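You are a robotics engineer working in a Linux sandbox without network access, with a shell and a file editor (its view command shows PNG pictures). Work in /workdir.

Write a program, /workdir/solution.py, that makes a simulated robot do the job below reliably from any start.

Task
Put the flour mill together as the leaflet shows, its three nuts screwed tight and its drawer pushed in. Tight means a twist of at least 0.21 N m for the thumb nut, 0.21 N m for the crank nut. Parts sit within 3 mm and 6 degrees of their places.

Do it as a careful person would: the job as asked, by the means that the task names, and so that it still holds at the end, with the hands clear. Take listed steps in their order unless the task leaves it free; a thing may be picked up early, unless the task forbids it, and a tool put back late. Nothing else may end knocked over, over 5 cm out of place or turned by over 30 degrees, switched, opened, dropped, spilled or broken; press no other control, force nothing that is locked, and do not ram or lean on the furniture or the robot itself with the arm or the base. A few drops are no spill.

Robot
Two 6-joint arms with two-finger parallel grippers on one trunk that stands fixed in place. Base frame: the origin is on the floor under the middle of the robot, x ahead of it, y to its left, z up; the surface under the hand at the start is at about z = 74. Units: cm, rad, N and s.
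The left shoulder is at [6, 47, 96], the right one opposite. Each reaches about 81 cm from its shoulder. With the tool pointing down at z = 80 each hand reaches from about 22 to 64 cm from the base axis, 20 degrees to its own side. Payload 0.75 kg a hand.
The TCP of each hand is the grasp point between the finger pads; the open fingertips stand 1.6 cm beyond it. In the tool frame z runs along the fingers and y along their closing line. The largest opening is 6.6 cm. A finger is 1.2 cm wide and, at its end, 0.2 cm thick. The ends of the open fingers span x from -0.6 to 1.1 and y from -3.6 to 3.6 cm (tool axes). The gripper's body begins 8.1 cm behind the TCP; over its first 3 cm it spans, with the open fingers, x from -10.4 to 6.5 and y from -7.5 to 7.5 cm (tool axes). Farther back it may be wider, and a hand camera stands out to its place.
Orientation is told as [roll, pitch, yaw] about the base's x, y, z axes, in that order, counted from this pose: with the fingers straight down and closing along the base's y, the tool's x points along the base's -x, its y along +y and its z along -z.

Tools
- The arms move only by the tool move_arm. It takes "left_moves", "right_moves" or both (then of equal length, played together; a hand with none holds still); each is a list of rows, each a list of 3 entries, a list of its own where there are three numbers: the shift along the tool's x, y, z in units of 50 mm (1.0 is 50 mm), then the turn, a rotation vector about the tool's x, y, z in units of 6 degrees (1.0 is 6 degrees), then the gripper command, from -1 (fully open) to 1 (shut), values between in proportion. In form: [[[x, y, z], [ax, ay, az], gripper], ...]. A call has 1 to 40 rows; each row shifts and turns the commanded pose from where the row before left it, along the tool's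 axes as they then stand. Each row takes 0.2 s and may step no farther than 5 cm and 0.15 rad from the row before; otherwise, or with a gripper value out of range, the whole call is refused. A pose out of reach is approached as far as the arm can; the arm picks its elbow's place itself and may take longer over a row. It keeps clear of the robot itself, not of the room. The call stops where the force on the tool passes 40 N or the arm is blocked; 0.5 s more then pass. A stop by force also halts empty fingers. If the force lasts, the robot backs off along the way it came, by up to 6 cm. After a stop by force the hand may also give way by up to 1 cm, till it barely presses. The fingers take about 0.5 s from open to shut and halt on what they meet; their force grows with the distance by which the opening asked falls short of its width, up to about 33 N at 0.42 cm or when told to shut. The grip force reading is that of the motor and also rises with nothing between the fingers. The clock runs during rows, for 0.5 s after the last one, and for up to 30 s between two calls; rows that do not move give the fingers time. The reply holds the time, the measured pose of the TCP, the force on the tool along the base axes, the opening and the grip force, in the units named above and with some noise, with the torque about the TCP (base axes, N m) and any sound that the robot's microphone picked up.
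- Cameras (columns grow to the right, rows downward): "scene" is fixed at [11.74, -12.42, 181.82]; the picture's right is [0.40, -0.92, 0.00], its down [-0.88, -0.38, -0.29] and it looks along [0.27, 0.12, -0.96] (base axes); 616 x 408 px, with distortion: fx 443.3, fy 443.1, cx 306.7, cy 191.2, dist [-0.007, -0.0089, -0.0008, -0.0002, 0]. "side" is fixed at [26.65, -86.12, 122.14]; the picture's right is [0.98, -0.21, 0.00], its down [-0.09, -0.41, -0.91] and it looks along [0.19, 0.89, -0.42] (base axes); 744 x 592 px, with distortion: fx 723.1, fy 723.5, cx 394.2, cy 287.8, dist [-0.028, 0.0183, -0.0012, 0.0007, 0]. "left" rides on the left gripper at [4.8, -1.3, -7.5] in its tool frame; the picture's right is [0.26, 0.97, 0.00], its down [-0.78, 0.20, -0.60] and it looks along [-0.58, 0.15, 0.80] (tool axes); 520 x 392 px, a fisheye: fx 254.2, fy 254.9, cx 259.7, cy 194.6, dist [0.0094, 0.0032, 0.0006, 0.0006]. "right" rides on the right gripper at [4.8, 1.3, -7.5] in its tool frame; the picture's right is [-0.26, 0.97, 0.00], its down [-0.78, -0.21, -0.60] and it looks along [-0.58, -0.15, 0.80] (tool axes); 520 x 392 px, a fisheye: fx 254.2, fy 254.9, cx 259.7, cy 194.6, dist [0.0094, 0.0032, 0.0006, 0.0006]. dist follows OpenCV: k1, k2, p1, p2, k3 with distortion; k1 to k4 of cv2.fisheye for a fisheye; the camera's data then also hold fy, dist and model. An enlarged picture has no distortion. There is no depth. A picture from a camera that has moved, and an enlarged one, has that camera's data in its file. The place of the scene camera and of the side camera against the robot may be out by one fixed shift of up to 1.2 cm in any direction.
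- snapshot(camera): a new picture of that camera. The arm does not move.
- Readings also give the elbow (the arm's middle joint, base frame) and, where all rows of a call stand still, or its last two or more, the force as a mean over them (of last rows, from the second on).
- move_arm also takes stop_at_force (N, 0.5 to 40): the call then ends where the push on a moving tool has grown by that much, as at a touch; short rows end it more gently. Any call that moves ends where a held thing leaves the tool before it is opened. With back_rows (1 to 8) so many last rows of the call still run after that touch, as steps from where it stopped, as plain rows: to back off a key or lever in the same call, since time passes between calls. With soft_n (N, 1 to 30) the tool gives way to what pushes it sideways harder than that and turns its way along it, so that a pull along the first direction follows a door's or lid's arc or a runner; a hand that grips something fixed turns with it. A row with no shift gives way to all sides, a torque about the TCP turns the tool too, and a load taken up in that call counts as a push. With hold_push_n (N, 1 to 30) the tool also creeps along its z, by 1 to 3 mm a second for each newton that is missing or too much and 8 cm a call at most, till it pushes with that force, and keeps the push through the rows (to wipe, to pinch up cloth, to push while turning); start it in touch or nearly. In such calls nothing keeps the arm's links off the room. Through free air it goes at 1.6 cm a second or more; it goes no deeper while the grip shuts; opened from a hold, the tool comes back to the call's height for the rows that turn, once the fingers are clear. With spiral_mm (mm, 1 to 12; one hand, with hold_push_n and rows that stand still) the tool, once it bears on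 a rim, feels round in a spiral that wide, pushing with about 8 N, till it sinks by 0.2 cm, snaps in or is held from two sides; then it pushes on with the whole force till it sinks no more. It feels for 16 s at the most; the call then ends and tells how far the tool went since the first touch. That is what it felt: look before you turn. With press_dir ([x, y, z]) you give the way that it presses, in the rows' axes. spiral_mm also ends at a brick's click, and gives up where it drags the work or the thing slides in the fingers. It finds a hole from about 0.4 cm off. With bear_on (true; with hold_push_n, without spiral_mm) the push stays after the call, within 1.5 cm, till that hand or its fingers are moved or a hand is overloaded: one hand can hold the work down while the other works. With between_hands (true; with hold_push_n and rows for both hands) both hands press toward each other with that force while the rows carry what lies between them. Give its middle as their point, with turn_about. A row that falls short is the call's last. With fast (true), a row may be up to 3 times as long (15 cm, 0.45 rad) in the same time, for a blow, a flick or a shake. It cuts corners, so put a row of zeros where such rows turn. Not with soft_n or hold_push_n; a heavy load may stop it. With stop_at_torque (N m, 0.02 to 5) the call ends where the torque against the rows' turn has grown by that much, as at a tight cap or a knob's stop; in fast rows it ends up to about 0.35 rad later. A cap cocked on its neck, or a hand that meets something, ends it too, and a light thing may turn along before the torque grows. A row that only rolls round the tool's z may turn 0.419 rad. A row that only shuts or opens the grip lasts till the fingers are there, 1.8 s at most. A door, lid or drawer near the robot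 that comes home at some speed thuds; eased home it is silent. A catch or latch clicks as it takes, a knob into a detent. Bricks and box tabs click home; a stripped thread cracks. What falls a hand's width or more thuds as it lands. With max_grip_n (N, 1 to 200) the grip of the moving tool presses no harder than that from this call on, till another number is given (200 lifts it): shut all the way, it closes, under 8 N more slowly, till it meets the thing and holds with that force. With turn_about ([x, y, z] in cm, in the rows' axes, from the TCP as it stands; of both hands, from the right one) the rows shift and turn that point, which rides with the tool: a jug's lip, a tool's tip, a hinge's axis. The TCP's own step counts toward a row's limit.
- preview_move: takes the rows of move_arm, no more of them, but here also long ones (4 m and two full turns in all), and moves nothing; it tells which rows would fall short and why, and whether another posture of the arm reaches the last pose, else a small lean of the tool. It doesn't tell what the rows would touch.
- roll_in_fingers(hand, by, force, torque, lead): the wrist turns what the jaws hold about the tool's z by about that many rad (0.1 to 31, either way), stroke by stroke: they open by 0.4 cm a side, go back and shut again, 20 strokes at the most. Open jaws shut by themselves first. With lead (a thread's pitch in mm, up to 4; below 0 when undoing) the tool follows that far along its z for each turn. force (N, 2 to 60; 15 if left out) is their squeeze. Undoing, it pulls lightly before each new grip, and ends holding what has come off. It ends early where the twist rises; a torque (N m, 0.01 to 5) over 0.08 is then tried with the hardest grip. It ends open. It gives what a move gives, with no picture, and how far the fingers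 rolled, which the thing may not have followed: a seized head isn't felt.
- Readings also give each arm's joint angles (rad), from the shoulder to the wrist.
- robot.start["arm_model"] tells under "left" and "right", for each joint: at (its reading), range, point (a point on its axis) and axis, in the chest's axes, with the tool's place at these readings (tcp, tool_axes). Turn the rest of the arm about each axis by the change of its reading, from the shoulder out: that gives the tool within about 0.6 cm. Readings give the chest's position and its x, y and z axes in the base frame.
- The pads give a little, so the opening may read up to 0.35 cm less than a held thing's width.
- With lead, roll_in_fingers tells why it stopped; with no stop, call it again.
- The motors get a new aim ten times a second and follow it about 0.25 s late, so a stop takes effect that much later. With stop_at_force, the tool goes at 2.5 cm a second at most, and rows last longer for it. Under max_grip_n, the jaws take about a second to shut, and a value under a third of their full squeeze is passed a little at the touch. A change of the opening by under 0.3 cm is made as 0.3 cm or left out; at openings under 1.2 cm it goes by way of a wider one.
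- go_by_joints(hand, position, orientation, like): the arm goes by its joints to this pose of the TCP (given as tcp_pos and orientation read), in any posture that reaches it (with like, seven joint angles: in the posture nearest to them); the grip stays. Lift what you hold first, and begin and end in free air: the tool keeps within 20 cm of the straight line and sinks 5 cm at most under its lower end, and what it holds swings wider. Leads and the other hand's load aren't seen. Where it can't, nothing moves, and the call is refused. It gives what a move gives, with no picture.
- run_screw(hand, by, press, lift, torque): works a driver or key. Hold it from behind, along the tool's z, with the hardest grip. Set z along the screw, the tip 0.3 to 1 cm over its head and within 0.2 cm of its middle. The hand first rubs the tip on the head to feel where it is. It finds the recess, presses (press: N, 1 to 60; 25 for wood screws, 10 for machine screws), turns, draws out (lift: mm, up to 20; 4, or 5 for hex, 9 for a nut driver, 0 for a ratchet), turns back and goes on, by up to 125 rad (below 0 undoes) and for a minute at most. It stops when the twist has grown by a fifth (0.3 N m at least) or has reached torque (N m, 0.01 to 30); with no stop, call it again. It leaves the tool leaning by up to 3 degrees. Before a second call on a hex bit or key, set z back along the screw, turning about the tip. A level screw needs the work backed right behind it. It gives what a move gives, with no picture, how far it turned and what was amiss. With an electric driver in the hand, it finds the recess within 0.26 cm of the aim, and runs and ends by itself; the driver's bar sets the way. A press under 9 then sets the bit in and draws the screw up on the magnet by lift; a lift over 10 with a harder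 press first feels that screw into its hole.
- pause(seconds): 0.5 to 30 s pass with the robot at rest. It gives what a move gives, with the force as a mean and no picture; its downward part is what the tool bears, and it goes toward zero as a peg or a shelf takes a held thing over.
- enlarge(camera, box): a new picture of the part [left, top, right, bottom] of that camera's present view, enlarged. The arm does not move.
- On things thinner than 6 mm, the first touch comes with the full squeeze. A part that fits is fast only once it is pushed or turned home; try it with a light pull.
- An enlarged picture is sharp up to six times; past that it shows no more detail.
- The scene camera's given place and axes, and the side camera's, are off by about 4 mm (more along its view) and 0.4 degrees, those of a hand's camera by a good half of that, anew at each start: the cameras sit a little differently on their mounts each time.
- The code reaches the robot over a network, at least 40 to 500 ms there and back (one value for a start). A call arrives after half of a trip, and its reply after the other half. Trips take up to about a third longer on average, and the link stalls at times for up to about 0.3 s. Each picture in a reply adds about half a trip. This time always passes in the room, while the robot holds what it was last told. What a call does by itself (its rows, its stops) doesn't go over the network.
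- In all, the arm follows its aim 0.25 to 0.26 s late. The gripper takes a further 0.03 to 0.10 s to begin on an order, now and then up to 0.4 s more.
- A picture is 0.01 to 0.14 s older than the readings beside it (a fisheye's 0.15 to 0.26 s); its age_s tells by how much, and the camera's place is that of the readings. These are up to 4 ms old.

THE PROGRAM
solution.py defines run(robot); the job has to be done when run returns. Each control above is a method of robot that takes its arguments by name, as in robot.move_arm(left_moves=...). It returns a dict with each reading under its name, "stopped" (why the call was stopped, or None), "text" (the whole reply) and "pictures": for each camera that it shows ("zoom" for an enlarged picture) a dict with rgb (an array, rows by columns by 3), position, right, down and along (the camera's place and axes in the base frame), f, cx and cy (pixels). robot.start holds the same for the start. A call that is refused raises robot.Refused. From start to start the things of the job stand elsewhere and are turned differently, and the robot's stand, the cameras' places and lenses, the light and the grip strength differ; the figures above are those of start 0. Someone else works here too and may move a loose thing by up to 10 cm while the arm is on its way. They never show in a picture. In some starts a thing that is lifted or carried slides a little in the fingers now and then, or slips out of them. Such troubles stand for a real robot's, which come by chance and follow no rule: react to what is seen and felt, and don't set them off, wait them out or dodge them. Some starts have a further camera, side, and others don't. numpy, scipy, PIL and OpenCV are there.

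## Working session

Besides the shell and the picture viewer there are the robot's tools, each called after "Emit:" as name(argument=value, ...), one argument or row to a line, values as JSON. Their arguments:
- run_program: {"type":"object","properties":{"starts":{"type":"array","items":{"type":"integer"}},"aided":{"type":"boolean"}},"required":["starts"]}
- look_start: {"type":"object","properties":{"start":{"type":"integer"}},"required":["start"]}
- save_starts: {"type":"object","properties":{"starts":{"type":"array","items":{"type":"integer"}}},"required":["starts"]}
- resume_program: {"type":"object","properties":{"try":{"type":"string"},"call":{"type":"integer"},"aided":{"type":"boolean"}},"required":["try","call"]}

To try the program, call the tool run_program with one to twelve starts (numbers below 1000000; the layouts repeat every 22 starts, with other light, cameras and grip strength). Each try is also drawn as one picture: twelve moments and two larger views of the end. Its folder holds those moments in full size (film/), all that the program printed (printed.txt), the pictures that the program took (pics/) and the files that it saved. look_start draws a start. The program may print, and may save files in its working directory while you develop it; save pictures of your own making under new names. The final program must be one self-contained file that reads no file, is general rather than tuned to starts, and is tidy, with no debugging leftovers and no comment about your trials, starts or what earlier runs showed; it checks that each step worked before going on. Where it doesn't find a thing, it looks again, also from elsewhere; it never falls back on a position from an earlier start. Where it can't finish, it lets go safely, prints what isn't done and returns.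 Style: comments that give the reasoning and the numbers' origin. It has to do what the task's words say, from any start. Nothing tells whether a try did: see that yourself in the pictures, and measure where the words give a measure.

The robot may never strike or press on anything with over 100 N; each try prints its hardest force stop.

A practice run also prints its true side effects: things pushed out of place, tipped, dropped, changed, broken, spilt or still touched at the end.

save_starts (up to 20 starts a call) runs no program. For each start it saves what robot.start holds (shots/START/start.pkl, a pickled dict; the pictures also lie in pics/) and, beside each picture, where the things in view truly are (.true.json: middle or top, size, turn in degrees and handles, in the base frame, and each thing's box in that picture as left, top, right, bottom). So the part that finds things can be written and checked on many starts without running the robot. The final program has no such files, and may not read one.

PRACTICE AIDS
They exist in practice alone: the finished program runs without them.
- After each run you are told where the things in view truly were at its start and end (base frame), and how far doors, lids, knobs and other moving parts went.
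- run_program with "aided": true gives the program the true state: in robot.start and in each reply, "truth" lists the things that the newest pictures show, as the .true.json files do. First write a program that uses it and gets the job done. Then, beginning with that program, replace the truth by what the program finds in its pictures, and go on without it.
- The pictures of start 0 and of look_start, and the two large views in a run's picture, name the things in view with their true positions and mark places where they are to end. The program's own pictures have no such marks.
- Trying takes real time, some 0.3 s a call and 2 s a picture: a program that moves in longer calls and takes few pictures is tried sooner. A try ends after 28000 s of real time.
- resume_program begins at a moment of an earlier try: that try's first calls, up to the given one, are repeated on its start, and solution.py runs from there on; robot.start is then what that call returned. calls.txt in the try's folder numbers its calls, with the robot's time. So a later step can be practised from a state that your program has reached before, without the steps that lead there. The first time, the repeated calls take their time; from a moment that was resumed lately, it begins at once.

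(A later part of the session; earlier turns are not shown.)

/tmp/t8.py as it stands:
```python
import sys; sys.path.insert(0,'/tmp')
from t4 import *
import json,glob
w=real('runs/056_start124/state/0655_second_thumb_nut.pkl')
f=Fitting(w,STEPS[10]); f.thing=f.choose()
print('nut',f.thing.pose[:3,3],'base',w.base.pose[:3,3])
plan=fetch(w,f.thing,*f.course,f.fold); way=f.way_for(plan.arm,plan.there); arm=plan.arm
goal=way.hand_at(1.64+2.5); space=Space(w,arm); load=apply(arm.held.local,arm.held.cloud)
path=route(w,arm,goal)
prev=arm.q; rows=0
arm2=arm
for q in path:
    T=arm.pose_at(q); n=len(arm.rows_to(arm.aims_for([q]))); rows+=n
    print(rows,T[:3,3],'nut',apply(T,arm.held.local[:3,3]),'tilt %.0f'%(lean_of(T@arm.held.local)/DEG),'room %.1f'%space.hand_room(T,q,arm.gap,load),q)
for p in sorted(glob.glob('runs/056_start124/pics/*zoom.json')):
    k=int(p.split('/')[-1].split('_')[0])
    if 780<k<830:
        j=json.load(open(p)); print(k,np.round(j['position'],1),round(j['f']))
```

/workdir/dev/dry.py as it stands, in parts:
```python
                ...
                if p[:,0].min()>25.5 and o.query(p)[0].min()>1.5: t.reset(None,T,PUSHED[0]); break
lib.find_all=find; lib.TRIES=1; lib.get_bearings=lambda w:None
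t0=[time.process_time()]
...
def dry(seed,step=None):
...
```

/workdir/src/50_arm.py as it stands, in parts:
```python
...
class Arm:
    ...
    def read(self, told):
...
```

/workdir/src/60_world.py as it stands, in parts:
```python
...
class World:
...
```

```bash
cd /workdir && export OMP_NUM_THREADS=1 && echo "Arm.oriented=True; Arm.misses=0" >> dev/lib.py && python3 - <<'E'
s=open('dev/dry.py').read()
s=s.replace("lib.find_all=find; lib.TRIES=1; lib.get_bearings=lambda w:None","lib.find_all=find; lib.TRIES=1; lib.get_bearings=lambda w:None; lib.orient=lambda w,a:None; World.see_together=lambda *a,**k:None")
open('dev/dry.py','w').write(s)
E
timeout 200 python3 /tmp/t8.py; cat src/60_world.py src/80_hands.py
```

```text
nut [33.22 -9.53 74.  ] base [44.51 -4.52 74.03]
     take thumb nut right (0,35 toll 0.0) -0.45 315 165 (1s)
1 [33.13 -9.44 81.18] nut [33.22 -9.53 79.  ] tilt 0 room 3.7 [ 1.19  0.94  1.21 -0.62  1.3   2.26]
2 [33.13 -9.44 83.18] nut [33.22 -9.53 81.  ] tilt 0 room 3.9 [ 1.19  0.91  1.2  -0.61  1.33  2.23]
3 [33.39 -9.64 83.44] nut [33.32 -9.76 81.26] tilt 5 room 3.6 [ 1.17  0.89  1.21 -0.57  1.32  2.1 ]
4 [33.65 -9.82 83.73] nut [33.42 -9.94 81.57] tilt 9 room 3.3 [ 1.15  0.87  1.21 -0.52  1.3   1.97]
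5 [33.91 -9.96 84.07] nut [ 33.54 -10.1   81.92] tilt 13 room 3.3 [ 1.12  0.85  1.22 -0.48  1.28  1.84]
6 [ 34.18 -10.07  84.45] nut [ 33.68 -10.23  82.33] tilt 16 room 3.3 [ 1.1   0.83  1.23 -0.43  1.27  1.72]
7 [ 34.46 -10.16  84.87] nut [ 33.85 -10.33  82.78] tilt 20 room 3.2 [ 1.07  0.81  1.23 -0.39  1.25  1.59]
8 [ 34.75 -10.23  85.34] nut [ 34.05 -10.41  83.28] tilt 23 room 3.0 [ 1.05  0.79  1.24 -0.35  1.23  1.46]
9 [ 35.06 -10.28  85.84] nut [ 34.27 -10.48  83.82] tilt 25 room 2.9 [ 1.02  0.77  1.25 -0.3   1.21  1.33]
10 [ 35.39 -10.31  86.4 ] nut [ 34.54 -10.53  84.4 ] tilt 27 room 2.7 [ 1.    0.75  1.25 -0.26  1.2   1.2 ]
11 [ 35.74 -10.34  87.  ] nut [ 34.84 -10.57  85.02] tilt 29 room 2.6 [ 0.98  0.73  1.26 -0.21  1.18  1.07]
12 [ 36.12 -10.36  87.64] nut [ 35.18 -10.6   85.68] tilt 30 room 2.6 [ 0.95  0.71  1.26 -0.17  1.16  0.94]
13 [ 36.52 -10.37  88.33] nut [ 35.56 -10.63  86.38] tilt 31 room 3.0 [ 0.93  0.69  1.27 -0.13  1.14  0.81]
14 [ 36.94 -10.39  89.06] nut [ 35.98 -10.66  87.12] tilt 31 room 3.4 [ 0.9   0.67  1.28 -0.08  1.13  0.68]
15 [ 37.39 -10.42  89.84] nut [ 36.45 -10.69  87.89] tilt 30 room 3.5 [ 0.88  0.65  1.28 -0.04  1.11  0.55]
16 [ 37.87 -10.46  90.66] nut [ 36.95 -10.73  88.7 ] tilt 30 room 3.4 [0.86 0.63 1.29 0.01 1.09 0.42]
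17 [ 38.38 -10.52  91.52] nut [ 37.49 -10.78  89.54] tilt 28 room 3.0 [0.83 0.61 1.3  0.05 1.08 0.29]
18 [ 38.9  -10.59  92.43] nut [ 38.08 -10.84  90.42] tilt 27 room 2.7 [0.81 0.59 1.3  0.09 1.06 0.16]
19 [ 39.46 -10.7   93.38] nut [ 38.7  -10.92  91.34] tilt 25 room 2.4 [0.78 0.57 1.31 0.14 1.04 0.03]
20 [ 40.03 -10.83  94.36] nut [ 39.35 -11.02  92.3 ] tilt 22 room 2.4 [ 0.76  0.55  1.31  0.18  1.02 -0.1 ]
21 [ 40.63 -10.99  95.38] nut [ 40.04 -11.15  93.29] tilt 19 room 2.6 [ 0.74  0.54  1.32  0.22  1.01 -0.23]
22 [ 41.25 -11.19  96.44] nut [ 40.76 -11.31  94.32] tilt 16 room 2.7 [ 0.71  0.52  1.33  0.27  0.99 -0.36]
23 [ 41.88 -11.43  97.53] nut [ 41.51 -11.49  95.38] tilt 12 room 3.1 [ 0.69  0.5   1.33  0.31  0.97 -0.49]
24 [ 42.52 -11.72  98.66] nut [ 42.28 -11.72  96.49] tilt 8 room 3.9 [ 0.66  0.48  1.34  0.36  0.95 -0.62]
25 [ 43.18 -12.05  99.81] nut [ 43.07 -11.99  97.63] tilt 4 room 4.0 [ 0.64  0.46  1.35  0.4   0.94 -0.75]
26 [ 43.84 -12.43 101.  ] nut [ 43.88 -12.3   98.82] tilt 0 room 4.0 [ 0.61  0.44  1.35  0.44  0.92 -0.88]
27 [ 44.14 -11.32  99.36] nut [ 44.18 -11.19  97.18] tilt 0 room 4.0 [ 0.63  0.48  1.35  0.45  0.88 -0.88]
28 [ 44.44 -10.22  97.72] nut [ 44.48 -10.09  95.54] tilt 0 room 2.7 [ 0.65  0.52  1.34  0.46  0.84 -0.89]
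781 [ 51.6  -9.6 224.7] 3460
782 [ 51.6  -9.6 224.7] 3469
783 [ 51.6  -9.6 224.7] 3478
784 [ 51.6  -9.6 224.7] 3473
785 [ 51.6  -9.6 224.7] 3482
786 [ 51.6  -9.6 224.7] 3473
787 [ 51.6  -9.6 224.7] 3482
# ---------------------------------------------------------------------------
# Seeing: fitting the shapes to pictures, and keeping track of everything
# ---------------------------------------------------------------------------

def search(picture, points, directions, T, root):
    """The twist, within the prior whose root is given, at which the edges match the picture best.

    All shifts in the picture are tried at once, for a few steps along the two ways in which the
    prior changes the outline most.
    """
    pixels, normals = in_picture(picture, T, points, directions)
    flow = np.stack([pixel_slopes(picture, T, points, np.tile(axis, (len(points), 1))) @ root
                     for axis in np.eye(2)], 1)
    shift = flow.mean(0)
    spread = shift @ shift.T + np.eye(2)
    _, size, modes = np.linalg.svd(np.einsum("nk,nkj->nj", normals, flow - shift), full_matrices=False)
    size /= math.sqrt(len(points))
    reach = min(3.5 * math.sqrt(np.linalg.eigvalsh(spread)[1]), 0.6 * picture.width)
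    if reach < 5 and size[0] < 1.5:
        return np.zeros(6), 1
    shrink = int(np.clip(max(reach / 30, size[0] / 4, size[1] / 2) + 1, 1, max(1, pixels.std(0).min() / 6)))
    counts = [min(int(2.5 * s / (2.0 * shrink) + 0.5), most) for s, most in zip(size, (7, 2))]
    few = slice(None, None, len(points) // 200 + 1)
    best = -np.inf, None
    for a, b in itertools.product(*[np.linspace(-2.5, 2.5, 2 * n + 1) if n else (0,) for n in counts]):
        trial, turned = in_picture(picture, T @ twist(root @ (a * modes[0] + b * modes[1])), points, directions)
        trial += pixels.mean(0) - trial.mean(0)
        scores, steps = slide_scores(picture, trial[few], turned[few], reach, shrink)
        grid = np.stack(np.meshgrid(steps, steps), -1)
        scores = scores - 0.003 * (a * a + b * b + (grid @ np.linalg.inv(spread) * grid).sum(-1))
        if scores.max() > best[0]:
            best = scores.max(), trial + grid.reshape(-1, 2)[scores.argmax()]
    x = np.zeros(6)
    A = flow.reshape(-1, 6) / (shrink * math.sqrt(len(points) / 20))
    for _ in range(3):
        rest = best[1] - picture.project(apply(T @ twist(root @ x), points))
        x += np.linalg.solve(A.T @ A + np.eye(6), A.T @ rest.ravel() / (shrink * math.sqrt(len(points) / 20)) - x)
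    return root @ x, shrink


Match = collections.namedtuple("Match", "twist slopes surprise support oddness count")


def fit(picture, mesh, T, prior, screens):
    """Fit a mesh, expected at T in the camera's axes. None if too little of it is in view."""
    root = np.linalg.cholesky(prior + np.diag(sigmas(0.003, 0.01) ** 2))
    scale = picture.f / norm(apply(T, mesh.middle))          # pixels to the cm
    spacing = float(np.clip(0.1 * scale, 2.0, 5.0))
    points, directions = outline(picture, mesh, T, screens, spacing)
    if len(points) < 20:
        return None
    x, shrink = search(picture, points, directions, T, root)
    fine = max(0.8, 0.012 * scale)                           # the shapes are good to about 0.12 mm
    stiffness = np.linalg.inv(root @ root.T)
    for sigma in np.geomspace(max(2.0 * shrink, 2.2 * fine), fine, 4):
        start = T @ twist(x)
        points, directions = outline(picture, mesh, start, screens, spacing)
        if len(points) < 20:
            return None
        pixels, normals = in_picture(picture, start, points, directions)
        offsets, clearness = picture.edges_across(pixels, normals, max(4.0, 3 * sigma))
        J, change = pixel_slopes(picture, start, points, normals), np.zeros(6)
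        for _ in range(4):
            found, sure = snap(offsets, clearness, J @ change, sigma)
            # Neighbours err alike: all points together count as 30 independent ones at most.
            weights = sure * min(0.3, 30 / (sure.sum() + 1e-9)) / min(sigma, 2 * fine) ** 2
            H, g = J.T @ (J * weights[:, None]), J.T @ (weights * found)
            change = np.linalg.solve(H + stiffness, g - stiffness @ x)
        before, x = x, untwist(twist(x) @ twist(change))
    values, vectors = np.linalg.eigh(root.T @ H @ root)
    values = np.sqrt(np.maximum(values, 1e-9))
    A = (vectors * values).T @ np.linalg.inv(root)
    surprise = A @ (x - change) + (vectors / values).T @ root.T @ g
    return Match(x, A, surprise, float(sure.mean()), math.sqrt(x @ stiffness @ x), len(points))


def merit(match):
    """The share of the edges that were found, less a toll for a pose that is far from the expected one."""
    return match.support - 0.03 * max(0.0, match.oddness - 3.5)


class Thing(Frame):
    def __init__(self, belief, kind, mesh):
        super().__init__(belief, None, np.eye(4), np.ones(6))
        self.kind, self.mesh, self.cloud = kind, mesh, mesh.cloud(0.45)
        self.known = False
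        self.fell = False         # so it may lie on any side
        self.not_at = []          # poses at which a close look has not found it
        self.support = 0.0        # the share of its edges that the last picture showed
        self.tightness = 0.0      # of a nut


class Camera(Frame):
    def __init__(self, belief, name, data, arm=None):
        self.name, self.lens, self.arm = name, Picture(data), arm
        if arm:
            self.told = inverse(shifted(chain(arm.q)[0], arm.shoulder)) @ self.lens.told
            super().__init__(belief, arm, self.told, sigmas((0.16, 0.16, 0.3), 0.25))
        else:
            super().__init__(belief, None, self.lens.told, sigmas((0.6, 0.6, 0.9), 0.45))


ON_TABLE = sigmas((0.02, 0.02, 0.01), (0.05, 0.05, 0.1))


class World:
    def __init__(self, robot):
        self.robot, self.belief = robot, Belief()
        self.arms = [Arm(robot, self.belief, side) for side in ("left", "right")]
        self.cameras = {name: Camera(self.belief, name, data, next((a for a in self.arms if a.side == name), None))
                        for name, data in robot.start["pictures"].items()}
        self.things, self.base = [], None
        self.table = None                 # the hull of all that has been seen to stand on it
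        self.fence = np.zeros((0, 3))     # beyond it stand other people's things

    def add(self, kind, mesh):
        self.things.append(Thing(self.belief, kind, mesh))
        return self.things[-1]

    def absorb(self, part):
        """A part that sits for good becomes a piece of the mill."""
        self.base.mesh = self.base.mesh.joined(part.mesh, part.local)
        self.base.cloud = np.concatenate([self.base.cloud, apply(part.local, part.cloud)])
        self.things.remove(part)

    def all(self, kind):
        return [thing for thing in self.things if thing.kind == kind]

    def loose(self):
        return [thing for thing in self.things if thing.parent is None and KINDS[thing.kind].holds]

    def missing(self):
        return [thing for thing in self.things if not thing.known]

    def on_table(self, points, margin=2.0):
        return (points @ self.table.equations[:, :2].T + self.table.equations[:, 2]).max() < margin

    def other(self, arm):
        return self.arms[arm is self.arms[0]]

    def shoot(self, name, points=None, border=0.0):
        """A new picture; given points in the room, an enlargement of where they are (None if out of view)."""
        camera = self.cameras[name]
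        lens = camera.lens
        for arm in self.arms:
            arm.settle()
        if points is None:
            data = self.robot.snapshot(camera=name)["pictures"][name]
        else:
            seen = apply(inverse(camera.pose), points)
            pixels = lens.project(seen)
            inside = (seen[:, 2] > 0) & lens.holds(pixels, 0)
            if inside.sum() < 5:
                return None
            pad = border * lens.f / np.linalg.norm(seen[inside], axis=1).min() + 2
            low, high = pixels[inside].min(0) - pad, pixels[inside].max(0) + pad
            half = np.maximum((high - low) / 2, lens.height / 12)   # sharp up to six times
            box = np.clip([(low + high) / 2 - half, (low + high) / 2 + half], 0, (lens.width, lens.height))
            if lens.model == "fisheye" and half.max() > 150:  # hardly larger than the whole picture
                return self.shoot(name)
            data = self.robot.enlarge(camera=name, box=[int(round(v)) for v in box.ravel()])["pictures"]["zoom"]
        picture = Picture(data)
        picture.camera = camera
        if camera.arm:
            camera.arm.read(picture.told @ inverse(camera.told))
        return picture

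    def screens(self, camera, thing):
        """The triangles of all that may hide the thing, in the camera's axes."""
        view = inverse(camera.pose)
        middle = apply(view @ thing.pose, thing.mesh.middle)
        pieces = [(t.mesh, t.pose) for t in self.things if t.known and t is not thing]
        for arm in self.arms:
            pieces.append((finger_mesh(round(arm.gap, 2)), arm.pose))
            if arm is not camera.arm:
                pieces += [(arm.palm, arm.pose), (link_mesh(arm.q), pose(arm.shoulder))]
        triangles = [apply(view, SHELF.triangles)] if camera.pose[0, 3] < SHELF_X + 2 else [np.zeros((0, 3, 3))]
        for mesh, T in pieces:
            centre = apply(view @ T, mesh.middle)
            share = np.clip(centre @ middle / (middle @ middle), 0, 1)
            if norm(centre - share * middle) < mesh.radius + thing.mesh.radius + 2:
                triangles.append(apply(view @ T, mesh.triangles))
        return np.concatenate(triangles)

    def match(self, picture, thing, wider=None):
        T, J = thing.seen_from(picture.camera)
        prior = J @ self.belief.cov @ J.T
        if wider is not None:
            prior = prior + thing.wander(wider)
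        return fit(picture, thing.mesh, T, prior, self.screens(picture.camera, thing))

    def see(self, picture, thing, moves=()):
        """Take in what the picture shows of the thing. False if it is not there, None if out of view.

        `moves` are spreads, ever wider, by which it may have moved unseen. One of them is taken
        where it explains the picture clearly better.
        """
        best, moved = self.match(picture, thing) if picture else None, None
        if best is None:
            return None
        for spread in moves:
            if merit(best) > 0.68:    # as good as it gets
                break
            other = self.match(picture, thing, spread)
            if other and merit(other) > merit(best) + 0.05:
                best, moved = other, spread
        if merit(best) < 0.36:     # a glimpse of an edge proves nothing
            return False if best.count > 60 else None
        if moved is not None:
            thing.loosen(moved)
        self.accept(picture, thing, best)
        return True

    def see_together(self, picture, things):
        """While the arm's error is little known, one thing alone may be matched to the wrong edges; all at once are not."""
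        first, mesh = things[0], Mesh()
        for thing in things:
            mesh = mesh.joined(thing.mesh, inverse(first.pose) @ thing.pose)
        T, J = first.seen_from(picture.camera)
        arm = picture.camera.arm
        fingers = apply(inverse(picture.camera.local), finger_mesh(round(arm.gap, 2)).triangles)
        match = fit(picture, mesh, T, J @ self.belief.cov @ J.T, fingers)
        if match and match.support > 0.25:     # it counts for less, for each of the things has an error of its own
            self.belief.update(match.slopes @ J, match.surprise, 16 * np.eye(6))

    def accept(self, picture, thing, match):
        self.belief.update(match.slopes @ thing.seen_from(picture.camera)[1], match.surprise, np.eye(6))
        thing.support = match.support

    def close_up(self, name, *things, border=0.8):
        return self.shoot(name, np.concatenate([apply(t.pose, t.cloud[::5]) for t in things]), border)

    def look(self, name, thing, moves=(), border=0.8):
        return self.see(self.close_up(name, thing, border=border), thing, moves)

    def set_camera(self, arm):
        """Learn how the hand's camera sits on its mount from where it sees the fingers."""
        camera = self.cameras[arm.side]
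        for opening in (WIDEST, 3.0):
            arm.grip(opening)
            picture = self.shoot(arm.side, apply(arm.pose, block((-1, 1.3), (-opening / 2 - 0.7, opening / 2 + 0.7), (-1.5, 1.6))))
            T = inverse(camera.local)
            J = np.zeros((6, len(self.belief.cov)))
            J[:, camera.index] = -adjoint(camera.local)
            match = fit(picture, finger_mesh(round(arm.gap, 2), -2.5), T, J @ self.belief.cov @ J.T, None)
            if match and match.support > 0.3:
                self.belief.update(match.slopes @ J, match.surprise, np.eye(6))
# ---------------------------------------------------------------------------
# Taking a part, and putting it in its place
# ---------------------------------------------------------------------------

# By how much a part may have moved unseen, a little or much: in the fingers, or over the table.
SLID = (sigmas(0.12, 2), sigmas(0.5, 8))
PUSHED = (sigmas((0.3, 0.3, 0.01), (0.05, 0.05, 4)), sigmas((1.5, 1.5, 0.01), (0.05, 0.05, 15)))
TUMBLED = sigmas(0.6, 12)      # a part that has fallen may lean on something
LIFT = 3.0 * UP      # frees a part from its peg or hole on the board


def slips(arm):
    """The ways in which a held part may have slid: most readily it sinks, or pivots about the line between the pads."""
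    A = adjoint(inverse(arm.held.local) @ pose(PAD))
    pivoted = A @ np.diag(sigmas((0.1, 0.03, 0.1), (1.5, 8, 1.5)) ** 2) @ A.T
    return SLID[0], sigmas((0.1, 0.1, 1.2), 2), pivoted, SLID[1]


def survey(world, arm, within=34):
    """The hand camera's whole view. The things in it tell where the hand truly is; the leaflet's print would mislead."""
    picture = world.shoot(arm.side)
    near = [t for t in sorted(world.things, key=lambda t: -t.mesh.radius)
            if t.known and t.parent is None and t.kind != "leaflet" and norm(t.pose[:3, 3] - arm.pose[:3, 3]) < within]
    if near and not arm.oriented:
        world.see_together(picture, near)
    return picture, {t: world.see(picture, t, PUSHED[:1]) for t in near}


def inspect(world, arm, thing, border=0.8):
    """Have a close look at a thing that is not in the hand; if it is on the mill, at the mill first."""
    picture = world.close_up(arm.side, thing, border=border)
    if thing.parent is None:
        return world.see(picture, thing, PUSHED + (TUMBLED,) * thing.fell)
    world.see(picture, world.base, PUSHED[:1])
    return world.see(picture, thing, SLID)


def confirm(world, arm, thing, border=0.8, may_hide=False):
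    seen = inspect(world, arm, thing, border)
    if seen:
        arm.misses = 0
    elif seen is False or not may_hide:
        arm.misses += 1
        arm.oriented &= arm.misses < 2     # twice in a row: the fault may be the hand's
        thing.known = False
        thing.not_at.append(thing.pose)
        raise Trouble(f"the {thing.kind} is not where it was")


def close_in(arm, goal, within=0.1):
    for _ in range(4):
        way = arm.miss(goal, PAD)[:3]
        if norm(way) < within:
            break
        arm.inch(way, PAD)


def reach_for(world, arm, thing, hold):
    """Bring the open fingers around a thing."""
    arm.grip(hold.opening)
    travel(world, arm, backed(thing.pose @ hold.hand, HOVER))
    survey(world, arm)
    confirm(world, arm, thing, 1.5, may_hide=True)
    goal = thing.pose @ hold.hand
    if Space(world, arm, (thing,)).hand_room(goal, arm.need(goal), hold.opening, low=1.0) < 0.15:
        raise Trouble(f"the {thing.kind} is nearer to its neighbours than it was")
    arm.follow(arm.line(backed(goal, 2.0)))
    confirm(world, arm, thing)
    arm.follow(arm.line(backed(thing.pose @ hold.hand, 0.6), 0.5))
    close_in(arm, thing.pose @ hold.hand)


def has_width(arm, width):
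    """The pads give, so the opening may read up to 0.35 cm less than the width."""
    return -0.38 < arm.gap - width < 0.3


def shut_on(arm, thing, width):
    opening = arm.opening
    arm.grip(0)
    if not has_width(arm, width):
        arm.grip(opening)
        raise Trouble(f"the fingers missed the {thing.kind}")


def pick(world, arm, thing, hold, lift=LIFT):
    reach_for(world, arm, thing, hold)
    shut_on(arm, thing, hold.width)
    thing.hang_on(arm)
    thing.loosen(SLID[0])
    arm.held, thing.not_at = thing, []
    arm.follow(arm.line(shifted(arm.pose, lift), 0.6), free=False)
    if not world.look(arm.side, thing, slips(arm)):
        raise Trouble(f"the {thing.kind} is not seen in the hand")


def withdraw(arm, opening):
    arm.grip(opening)
    arm.follow(arm.line(backed(arm.pose, 3.0), 0.6), free=False)


def let_go(world, arm, parent):
    """Open the fingers and draw them back; True if the part is then seen."""
    thing, arm.held = arm.held, None
    thing.hang_on(parent)
    thing.loosen(SLID[0])
    withdraw(arm, arm.gap + 1.6)
    return inspect(world, arm, thing)


class Way:
    """The straight way on which a held part comes to its seat, a pose in the base's axes.

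    Heights are counted from the seat along the z of `axes`, which is up for all but the drawer.
    Above the height `clear` the part is in free air. `nose` is the point of the part that goes first.
    """

    def __init__(self, world, arm, seat, axes, clear, nose=(0, 0, 0)):
        self.world, self.arm, self.held, self.seat, self.axes, self.clear = world, arm, arm.held, seat, axes, clear
        self.nose, self.aside = nose, np.zeros(3)
        # The longest step and the hardest push. The table bears a push from above; one from the side would shove the mill.
        self.pace = (1.5, 6.0) if self.frame[2, 2] > 0.9 else (0.45, 1.5)

    @property
    def frame(self):
        return self.world.base.pose @ self.seat @ self.axes

    def part_at(self, height, aside=0.0):
        x, y, turn = self.aside + aside
        return self.frame @ flat(x, y, height, turn) @ inverse(self.axes)

    def hand_at(self, height, aside=0.0):
        return self.part_at(height, aside) @ inverse(self.held.local)

    @property
    def offset(self):
        return untwist(inverse(self.part_at(0) @ self.axes) @ self.held.pose @ self.axes)

    @property
    def height(self):
        return self.offset[2]

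    def is_open(self, *heights):
        """Whether the hand, as it holds the part now, can be at these heights."""
        space = Space(self.world, self.arm)
        poses = [self.hand_at(height) for height in heights]
        path = [self.arm.angles_for(T, 0.05) for T in poses]
        return all(q is not None and space.hand_room(T, q, self.arm.gap, low=1.0) > 0.3 for T, q in zip(poses, path))

    def along(self, path, free=False, push=0.0):
        self.arm.follow(path, free, -push * self.frame[:3, 2], self.held.local[:3, 3])

    def go(self, height, push=0.0):
        self.along(self.arm.line(self.hand_at(height), 0.6), height > self.clear and not push, push)

    def inch(self, height):
        if norm(self.offset[3:]) > 1.0 * DEG:  # shifts alone let the hand's tilt drift
            return self.go(height)
        self.arm.inch(apply(self.part_at(height), self.nose) - apply(self.held.pose, self.nose),
                      apply(self.held.local, self.nose), height > self.clear, self.frame[:3, 2])

    def sink(self, low, step, most):
        """Lower the part to this height, pushing with up to `most` N; False where it is held up."""
        push = 0.0
        while self.height > low + 0.1:
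            before = self.height
            goal = max(before - step, low - 0.15)
            if push or before - goal > 0.5:
                self.go(goal, push=push)
            else:
                self.inch(goal)
            note('      sink %.2f -> %.2f push %.0f' % (before, goal, push), self.offset[:3], self.offset[3:] / DEG, self.arm.reply[self.arm.side + "_ft_force"])
            if norm(self.offset[:2]) > 1.0:
                raise Trouble(f"the {self.held.kind} is forced off its way")
            share = (before - self.height) / (before - goal)
            if share < 0.3 and push >= most:
                return False
            push = push + 1.5 if share < 0.3 else max(0.0, push - 3.0) if share > 0.9 else push
        return True

    def wiggle(self, reach, turn):
        """Rub the part about on what holds it up; True if it has sunk."""
        before, t = self.height, np.linspace(0, 2 * math.pi, 25)[1:]
        asides = np.c_[reach * np.sin(3 * t), reach * np.sin(4 * t), turn * np.sin(2 * t)]
        self.along([self.arm.need(self.hand_at(before - 0.1, aside)) for aside in asides], push=2.0)
        note('      wiggle', self.offset[:3], self.offset[3:] / DEG)
        return self.height < before - 0.2

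    def sight(self, gate):
        """Look at the held part and at the mill, near where they meet."""
        world, held = self.world, self.held
        spots = np.concatenate([apply(held.pose, held.cloud[::5]),
                                apply(self.part_at(gate), block((-1, 1), (-1, 1), (-1, 0)))])
        picture = world.shoot(self.arm.side, spots, 0.6)
        held.loosen(sigmas(0.02, 0.3))
        if not world.see(picture, held, slips(self.arm)):
            raise Trouble(f"the {held.kind} is not seen in the hand")
        world.see(picture, world.base, PUSHED[:1])
        for thing in world.all("spindle"):
            if thing.parent is world.base:
                world.see(picture, thing)

    def approach(self, gate, lead):
        """Come from anywhere to 1 cm before the first narrow place."""
        world, arm = self.world, self.arm
        travel(world, arm, self.hand_at(gate + lead))
        if survey(world, arm)[1].get(world.base) is False:
            confirm(world, arm, world.base)
        self.sight(gate)
        self.go(gate + 1.0)


# Where a part is held up again and again, the aim is moved about by a little (cm, cm, rad).
DITHER = [(0, 0, 0), (0.07, 0, 0.05), (-0.07, 0, -0.05), (0, 0.07, 0), (0, -0.07, 0.09), (0.14, 0, -0.09),
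          (-0.14, 0, 0), (0, 0.14, 0.05), (0, -0.14, -0.05)]


def edge_down(way, gate):
    """Look from just above a narrow place, and close in on it."""
    way.sight(gate)
    for _ in range(2):
        if way.height > gate + 0.4:
            way.inch(max(way.height - 0.35, gate + 0.2))
            note('      over', way.offset[:3], way.offset[3:] / DEG)


def work_down(way, low, step, most):
    """Lower the part to this height. Where it is held up: wiggle it, or lift it, look and try again."""
    for aside in DITHER:
        if way.sink(low, step, most) or way.wiggle(0.15, 0.07) and way.sink(low, step, most):
            way.aside = np.zeros(3)
            return
        stop, way.aside = way.height, np.array(aside)
        note('   blocked at', stop)
        way.go(stop + 1.2)
        way.go(stop + 0.8)
        edge_down(way, stop)
    raise Trouble(f"the {way.held.kind} does not go on")


def pass_gates(way, gates):
    """Bring the part through its gates, the heights at which its foot meets a narrow place."""
    for gate in gates:
        if way.height > gate - 0.3:
            note('  gate', gate)
            work_down(way, gate + 0.9, *way.pace)
            edge_down(way, gate)
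            work_down(way, gate - 0.3, 0.3, 1.5)
```

```bash
cd /workdir && cat src/90_job.py
```

```text
# ---------------------------------------------------------------------------
# The job
# ---------------------------------------------------------------------------

# The leaflet's steps. seat: the part's foot in the base's axes, from the heights of what lies under it;
# gates: how far above that it meets the tip of a stud, a shoulder or a hole; low: where the hand lets go.
# lead: how far before the first gate its way begins; the drawer's is short, or the hand would meet the shelf.
Step = collections.namedtuple("Step", "name kind seat gates low lead", defaults=(0.0, 2.5))
STEPS = [
    Step("lower bushing", "bushing", (0, 0, 5.75), [1.05]),
    Step("spindle", "spindle", (0, 0, 5.85), [1.8]),
    Step("cone burr", "burr", (0, 0, 8.2), [13.15, 2.45]),
    Step("burr housing", "housing", (0, 0, PLATE_TOP), [12.2]),
    Step("first spacer", "spacer", (STUD_X, 0, 7.56), [11.44]),
    Step("second spacer", "spacer", (-STUD_X, 0, 7.56), [11.44]),
    Step("hopper", "hopper", (0, 0, 10.72), [10.6, 0.68]),
    Step("bridge", "bridge", (0, 0, 16.36), [5.0, 2.64]),
    Step("upper bushing", "bushing", (0, 0, 16.31), [5.04, 1.05]),
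    Step("first thumb nut", "thumb nut", (-STUD_X, 0, 17.36), [1.64], 0.65),
    Step("second thumb nut", "thumb nut", (STUD_X, 0, 17.36), [1.64], 0.65),
    Step("crank", "crank", (0, 0, CRANK_FOOT), [3.05, 1.77]),
    Step("crank nut", "crank nut", (0, 0, 20.3), [1.05], 0.65),
    Step("drawer", "drawer", (0, -2.16, 1.2), [9.5, 9.1], 4.2, 1.2),
]
TRIES = 8


class Fitting:
    """One step of the leaflet, with what is known about it from one try to the next."""

    def __init__(self, world, step):
        self.world, self.step = world, step
        self.thing = self.plan = self.way = None
        self.failed = []       # plans whose holds did not get the part to its place
        self.on = False
        self.axes = pose(R=rot((math.pi / 2, 0, 0))) if step.kind == "drawer" else np.eye(4)
        self.fold = {"crank": 4, "crank nut": ROUND}.get(step.kind, KINDS[step.kind].fold)

    @property
    def seat(self):
        world, yaw = self.world, 0.0
        if self.step.kind == "spindle":  # its square is set so that either hand can bring the crank straight on
            left, right = (apply(inverse(world.base.pose), arm.shoulder) for arm in world.arms)
            yaw = np.angle(sum(np.exp(4j * math.atan2(y, x)) for x, y, _ in (left, right))) / 4
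        elif self.step.kind in ("burr", "crank"):
            yaw = yaw_of(world.all("spindle")[0].local)
        return flat(*self.step.seat, yaw)

    @property
    def course(self):
        """The pose at which the hand lets go, and the shift from there to where the way begins."""
        frame, step = self.world.base.pose @ self.seat, self.step
        out = (frame @ self.axes)[:3, 2]
        return shifted(frame, step.low * out), (step.gates[0] + step.lead - step.low) * out

    def choose(self):
        """Of two like parts, the one that is easier to bring; the one on this stud's side is preferred."""
        world = self.world
        loose = [thing for thing in world.all(self.step.kind) if thing.parent is None]
        if len(loose) == 1:
            return loose[0]
        there = both(world, loose[0], *self.course)

        def worth(thing):
            plan = best_plan(both(world, thing, thing.pose), there)
            aside = apply(inverse(world.base.pose), thing.pose[:3, 3])[0]
            return (plan.ease if plan else -20) + 0.01 * self.step.seat[0] * aside
        return max(loose, key=worth)

    def way_for(self, arm, turn):
        seat, nose = spun(self.seat, turn), (0, 0, 0)
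        if self.step.kind == "drawer":     # it has 0.4 cm of room above it, and is carried in at half of that
            seat, nose = raised(seat, 0.2), (0, 6.05, 2.1)
        return Way(self.world, arm, seat, self.axes, self.step.gates[0] + 0.15, nose)

    def take_up(self):
        """Get the part into a hand, and onto its way."""
        world, thing, gate = self.world, self.thing, self.step.gates[0]
        if thing.parent in world.arms and (self.plan in self.failed
                                           or not self.way.is_open(self.step.low, gate + self.step.lead)):
            self.way = None
            lay_by(world, thing.parent)    # it needs a new hold
        if thing.parent is world.base:    # it is stuck on its way
            here = both(world, thing, thing.pose, 0 * UP)
            plan = best_plan(here, here)
            if not plan:
                raise Trouble(f"no hand can get at the {thing.kind}")
            take(world, thing, plan, 0 * UP)
            now = yaw_of(inverse(world.base.pose @ self.seat) @ thing.pose)
            self.way = self.way_for(plan.arm, now - wrap(now, 2 * math.pi / self.fold))
            return
        if thing.parent is None:
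            self.way = None
            self.plan = fetch(world, thing, *self.course, self.fold, self.failed)
            self.way = self.way_for(self.plan.arm, self.plan.there)
        try:
            self.way.approach(gate, self.step.lead)
        except Trouble:
            if self.way.arm.gap > 0.15:    # a part may slip out of the best of holds
                self.failed.append(self.plan)
            raise
        if not self.way.is_open(self.step.low, gate + 1.0):
            raise Trouble(f"the {thing.kind} has slid in the fingers")

    def put_on(self):
        world, thing, step = self.world, self.thing, self.step
        self.take_up()
        way = self.way
        pass_gates(way, step.gates)
        if "nut" in step.kind:   # it stops where its thread takes
            way.sink(step.low - 0.1, 0.5, 3.0)
        else:
            work_down(way, step.low + 0.25, *way.pace)
            way.go(step.low - 0.1, push=2.0 * (step.low == 0))
        note('   seat', way.offset[:3], way.offset[3:] / DEG)
        if not let_go(world, way.arm, world.base):
            thing.known = False
            raise Trouble(f"the {thing.kind} is not seen in its place")
        self.check()

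    def check(self):
        """The part is to sit within 3 mm and 6 degrees; once seen there, it is known to rest on its seat."""
        thing, step = self.thing, self.step
        x, y, height = apply(inverse(self.seat @ self.axes), thing.local[:3, 3])
        note('   check', step.name, round(x, 2), round(y, 2), round(height, 2), round(lean_of(thing.local) / DEG, 1), round(yaw_of(thing.local) / DEG))
        lean = lean_of(thing.local)     # on a crank that droops, it lifts the hub's middle
        if math.hypot(x, y) > 0.5 or lean > 8 * DEG or height > step.low + (0.5 if step.low else 0.25 + 1.1 * lean):
            raise Trouble(f"the {thing.kind} is not home")
        place = apply(self.seat @ self.axes, (0, 0, height if step.low else 0))
        thing.reset(self.world.base, flat(*place, yaw_of(thing.local)), sigmas(0.03, (0.25, 0.25, 2)))
        if step.kind == "crank":
            seat_crank(self.world, thing, yaw_of(thing.local), 2)
        self.on = True

    def secure(self):
        world, thing, kind = self.world, self.thing, self.step.kind
        if kind == "thumb nut":
            tighten_thumb_nut(world, thing, self.seat)
        elif kind == "crank nut":
            tighten_crank_nut(world, thing, self.seat)
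        elif kind == "drawer":
            push_drawer(world, thing, self.seat)
        if "nut" in kind:
            thing.local = self.seat
        if kind not in ("spindle", "crank"):     # these two go on turning
            world.absorb(thing)

    def sort_out(self):
        """After a mishap: get the hands free of the work, and learn where the part is now."""
        thing, way, gate = self.thing, self.way, self.step.gates[0]
        free_hands(self.world, way and way.arm)
        if way and way.arm.held and norm(way.offset[:2]) < 3.5 and way.height < gate + 1.0:
            way.aside = np.zeros(3)
            way.go(gate + 1.5)
        if way and not thing.known and not self.on:
            self.seek_on_way()

    def seek_on_way(self):
        """A part that left the fingers over its place has slid down to its seat, or to one of its gates."""
        world, thing, way = self.world, self.thing, self.way
        for name in (way.arm.side, "side", "scene"):
            for height in [self.step.low] + self.step.gates if name in world.cameras else []:
                thing.reset(world.base, way.seat @ self.axes @ pose(height * UP) @ inverse(self.axes), SLID[0])
                picture = world.close_up(name, thing, border=2.0)
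                world.see(picture, world.base, PUSHED[:1])
                if world.see(picture, thing, SLID[1:]) and thing.support > 0.45:
                    thing.known = True
                    return
        thing.hang_on(None)
        thing.fell = True

    def attempt(self):
        take_stock(self.world)
        if not self.thing or self.thing.parent is None:
            self.thing = self.choose()
        self.on = self.on and self.thing.parent is self.world.base
        if not self.on and self.thing.parent is self.world.base:
            with contextlib.suppress(Trouble):
                self.check()
        if not self.on:
            self.put_on()
        self.secure()


def holds_still(world, arm):
    """Whatever keeps the fingers apart is still between them, however it has slid."""
    arm.grip(0)
    if arm.gap < 0.15:
        return False
    world.look(arm.side, arm.held, [(2.5 ** 2) * slip for slip in map(arm.held.wander, slips(arm))], 2.0)
    return True


def get_clear(world, arm):
    """Open an empty hand, and draw it back from whatever it is near."""
    if arm.opening == 0:
        arm.grip(arm.gap + 1.5)
    if Space(world, arm).hand_room(arm.pose, arm.q, arm.gap) < 1.0:
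        arm.follow(arm.line(raised(backed(arm.pose, 3.0), 0.5), 0.6), free=False)


def free_hands(world, busy=None):
    """Set down what is still in a hand, other than the busy one, and draw the empty hands clear."""
    for arm in world.arms:
        if arm.held and not holds_still(world, arm):
            arm.held.hang_on(None)
            arm.held.known, arm.held.fell, arm.held = False, True, None
        if not arm.held:
            get_clear(world, arm)
    for arm in world.arms:
        if arm.held and arm is not busy:
            lay_by(world, arm)


def keep_at(name, attempt, sort_out):
    for left in range(TRIES - 1, -1, -1):
        try:
            if left < TRIES - 1:
                sort_out()
            return attempt()
        except Trouble as trouble:
            if not left:
                raise
            print(f"{name}: {trouble}; trying again")


def prepare(world):
    """Fold the arms away, out of the cameras' view, and learn how the hands' cameras sit."""
    for arm in world.arms:
        arm.rest()
        arm.follow(joint_line(arm.q, arm.need(rest_pose(arm))))     # up and outward, over everything
        world.set_camera(arm)


def leave(world):
    """Set down whatever is still in a hand, and take the hands away."""
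    with contextlib.suppress(Trouble):
        free_hands(world)
    for arm in world.arms:
        with contextlib.suppress(Trouble):
            if not arm.held:
                park(world, arm)


def run(robot):
    world, to_do = World(robot), list(STEPS)

    def all_clear():
        free_hands(world)
        take_stock(world)

    try:
        prepare(world)
        keep_at("kit", lambda: (find_all(world), get_bearings(world)), all_clear)
        try:
            keep_at("base", lambda: place_base(world), all_clear)
        except Trouble as trouble:     # the job may still be done where it stands
            print(f"base: {trouble}; it stays where it is")
            all_clear()
        while to_do:
            note('#####', to_do[0].name, world)
            fitting = Fitting(world, to_do[0])
            keep_at(to_do[0].name, fitting.attempt, fitting.sort_out)
            to_do.pop(0)
        keep_at("crank", lambda: turn_crank(world, world.all("crank")[0], 0.0, 2.5 * DEG), all_clear)
        print("The mill is put together.")
    except Trouble as trouble:
        print(f"Stopped: {trouble}. Not done: {', '.join(step.name for step in to_do) or 'aligning the crank'}.")
    leave(world)
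```

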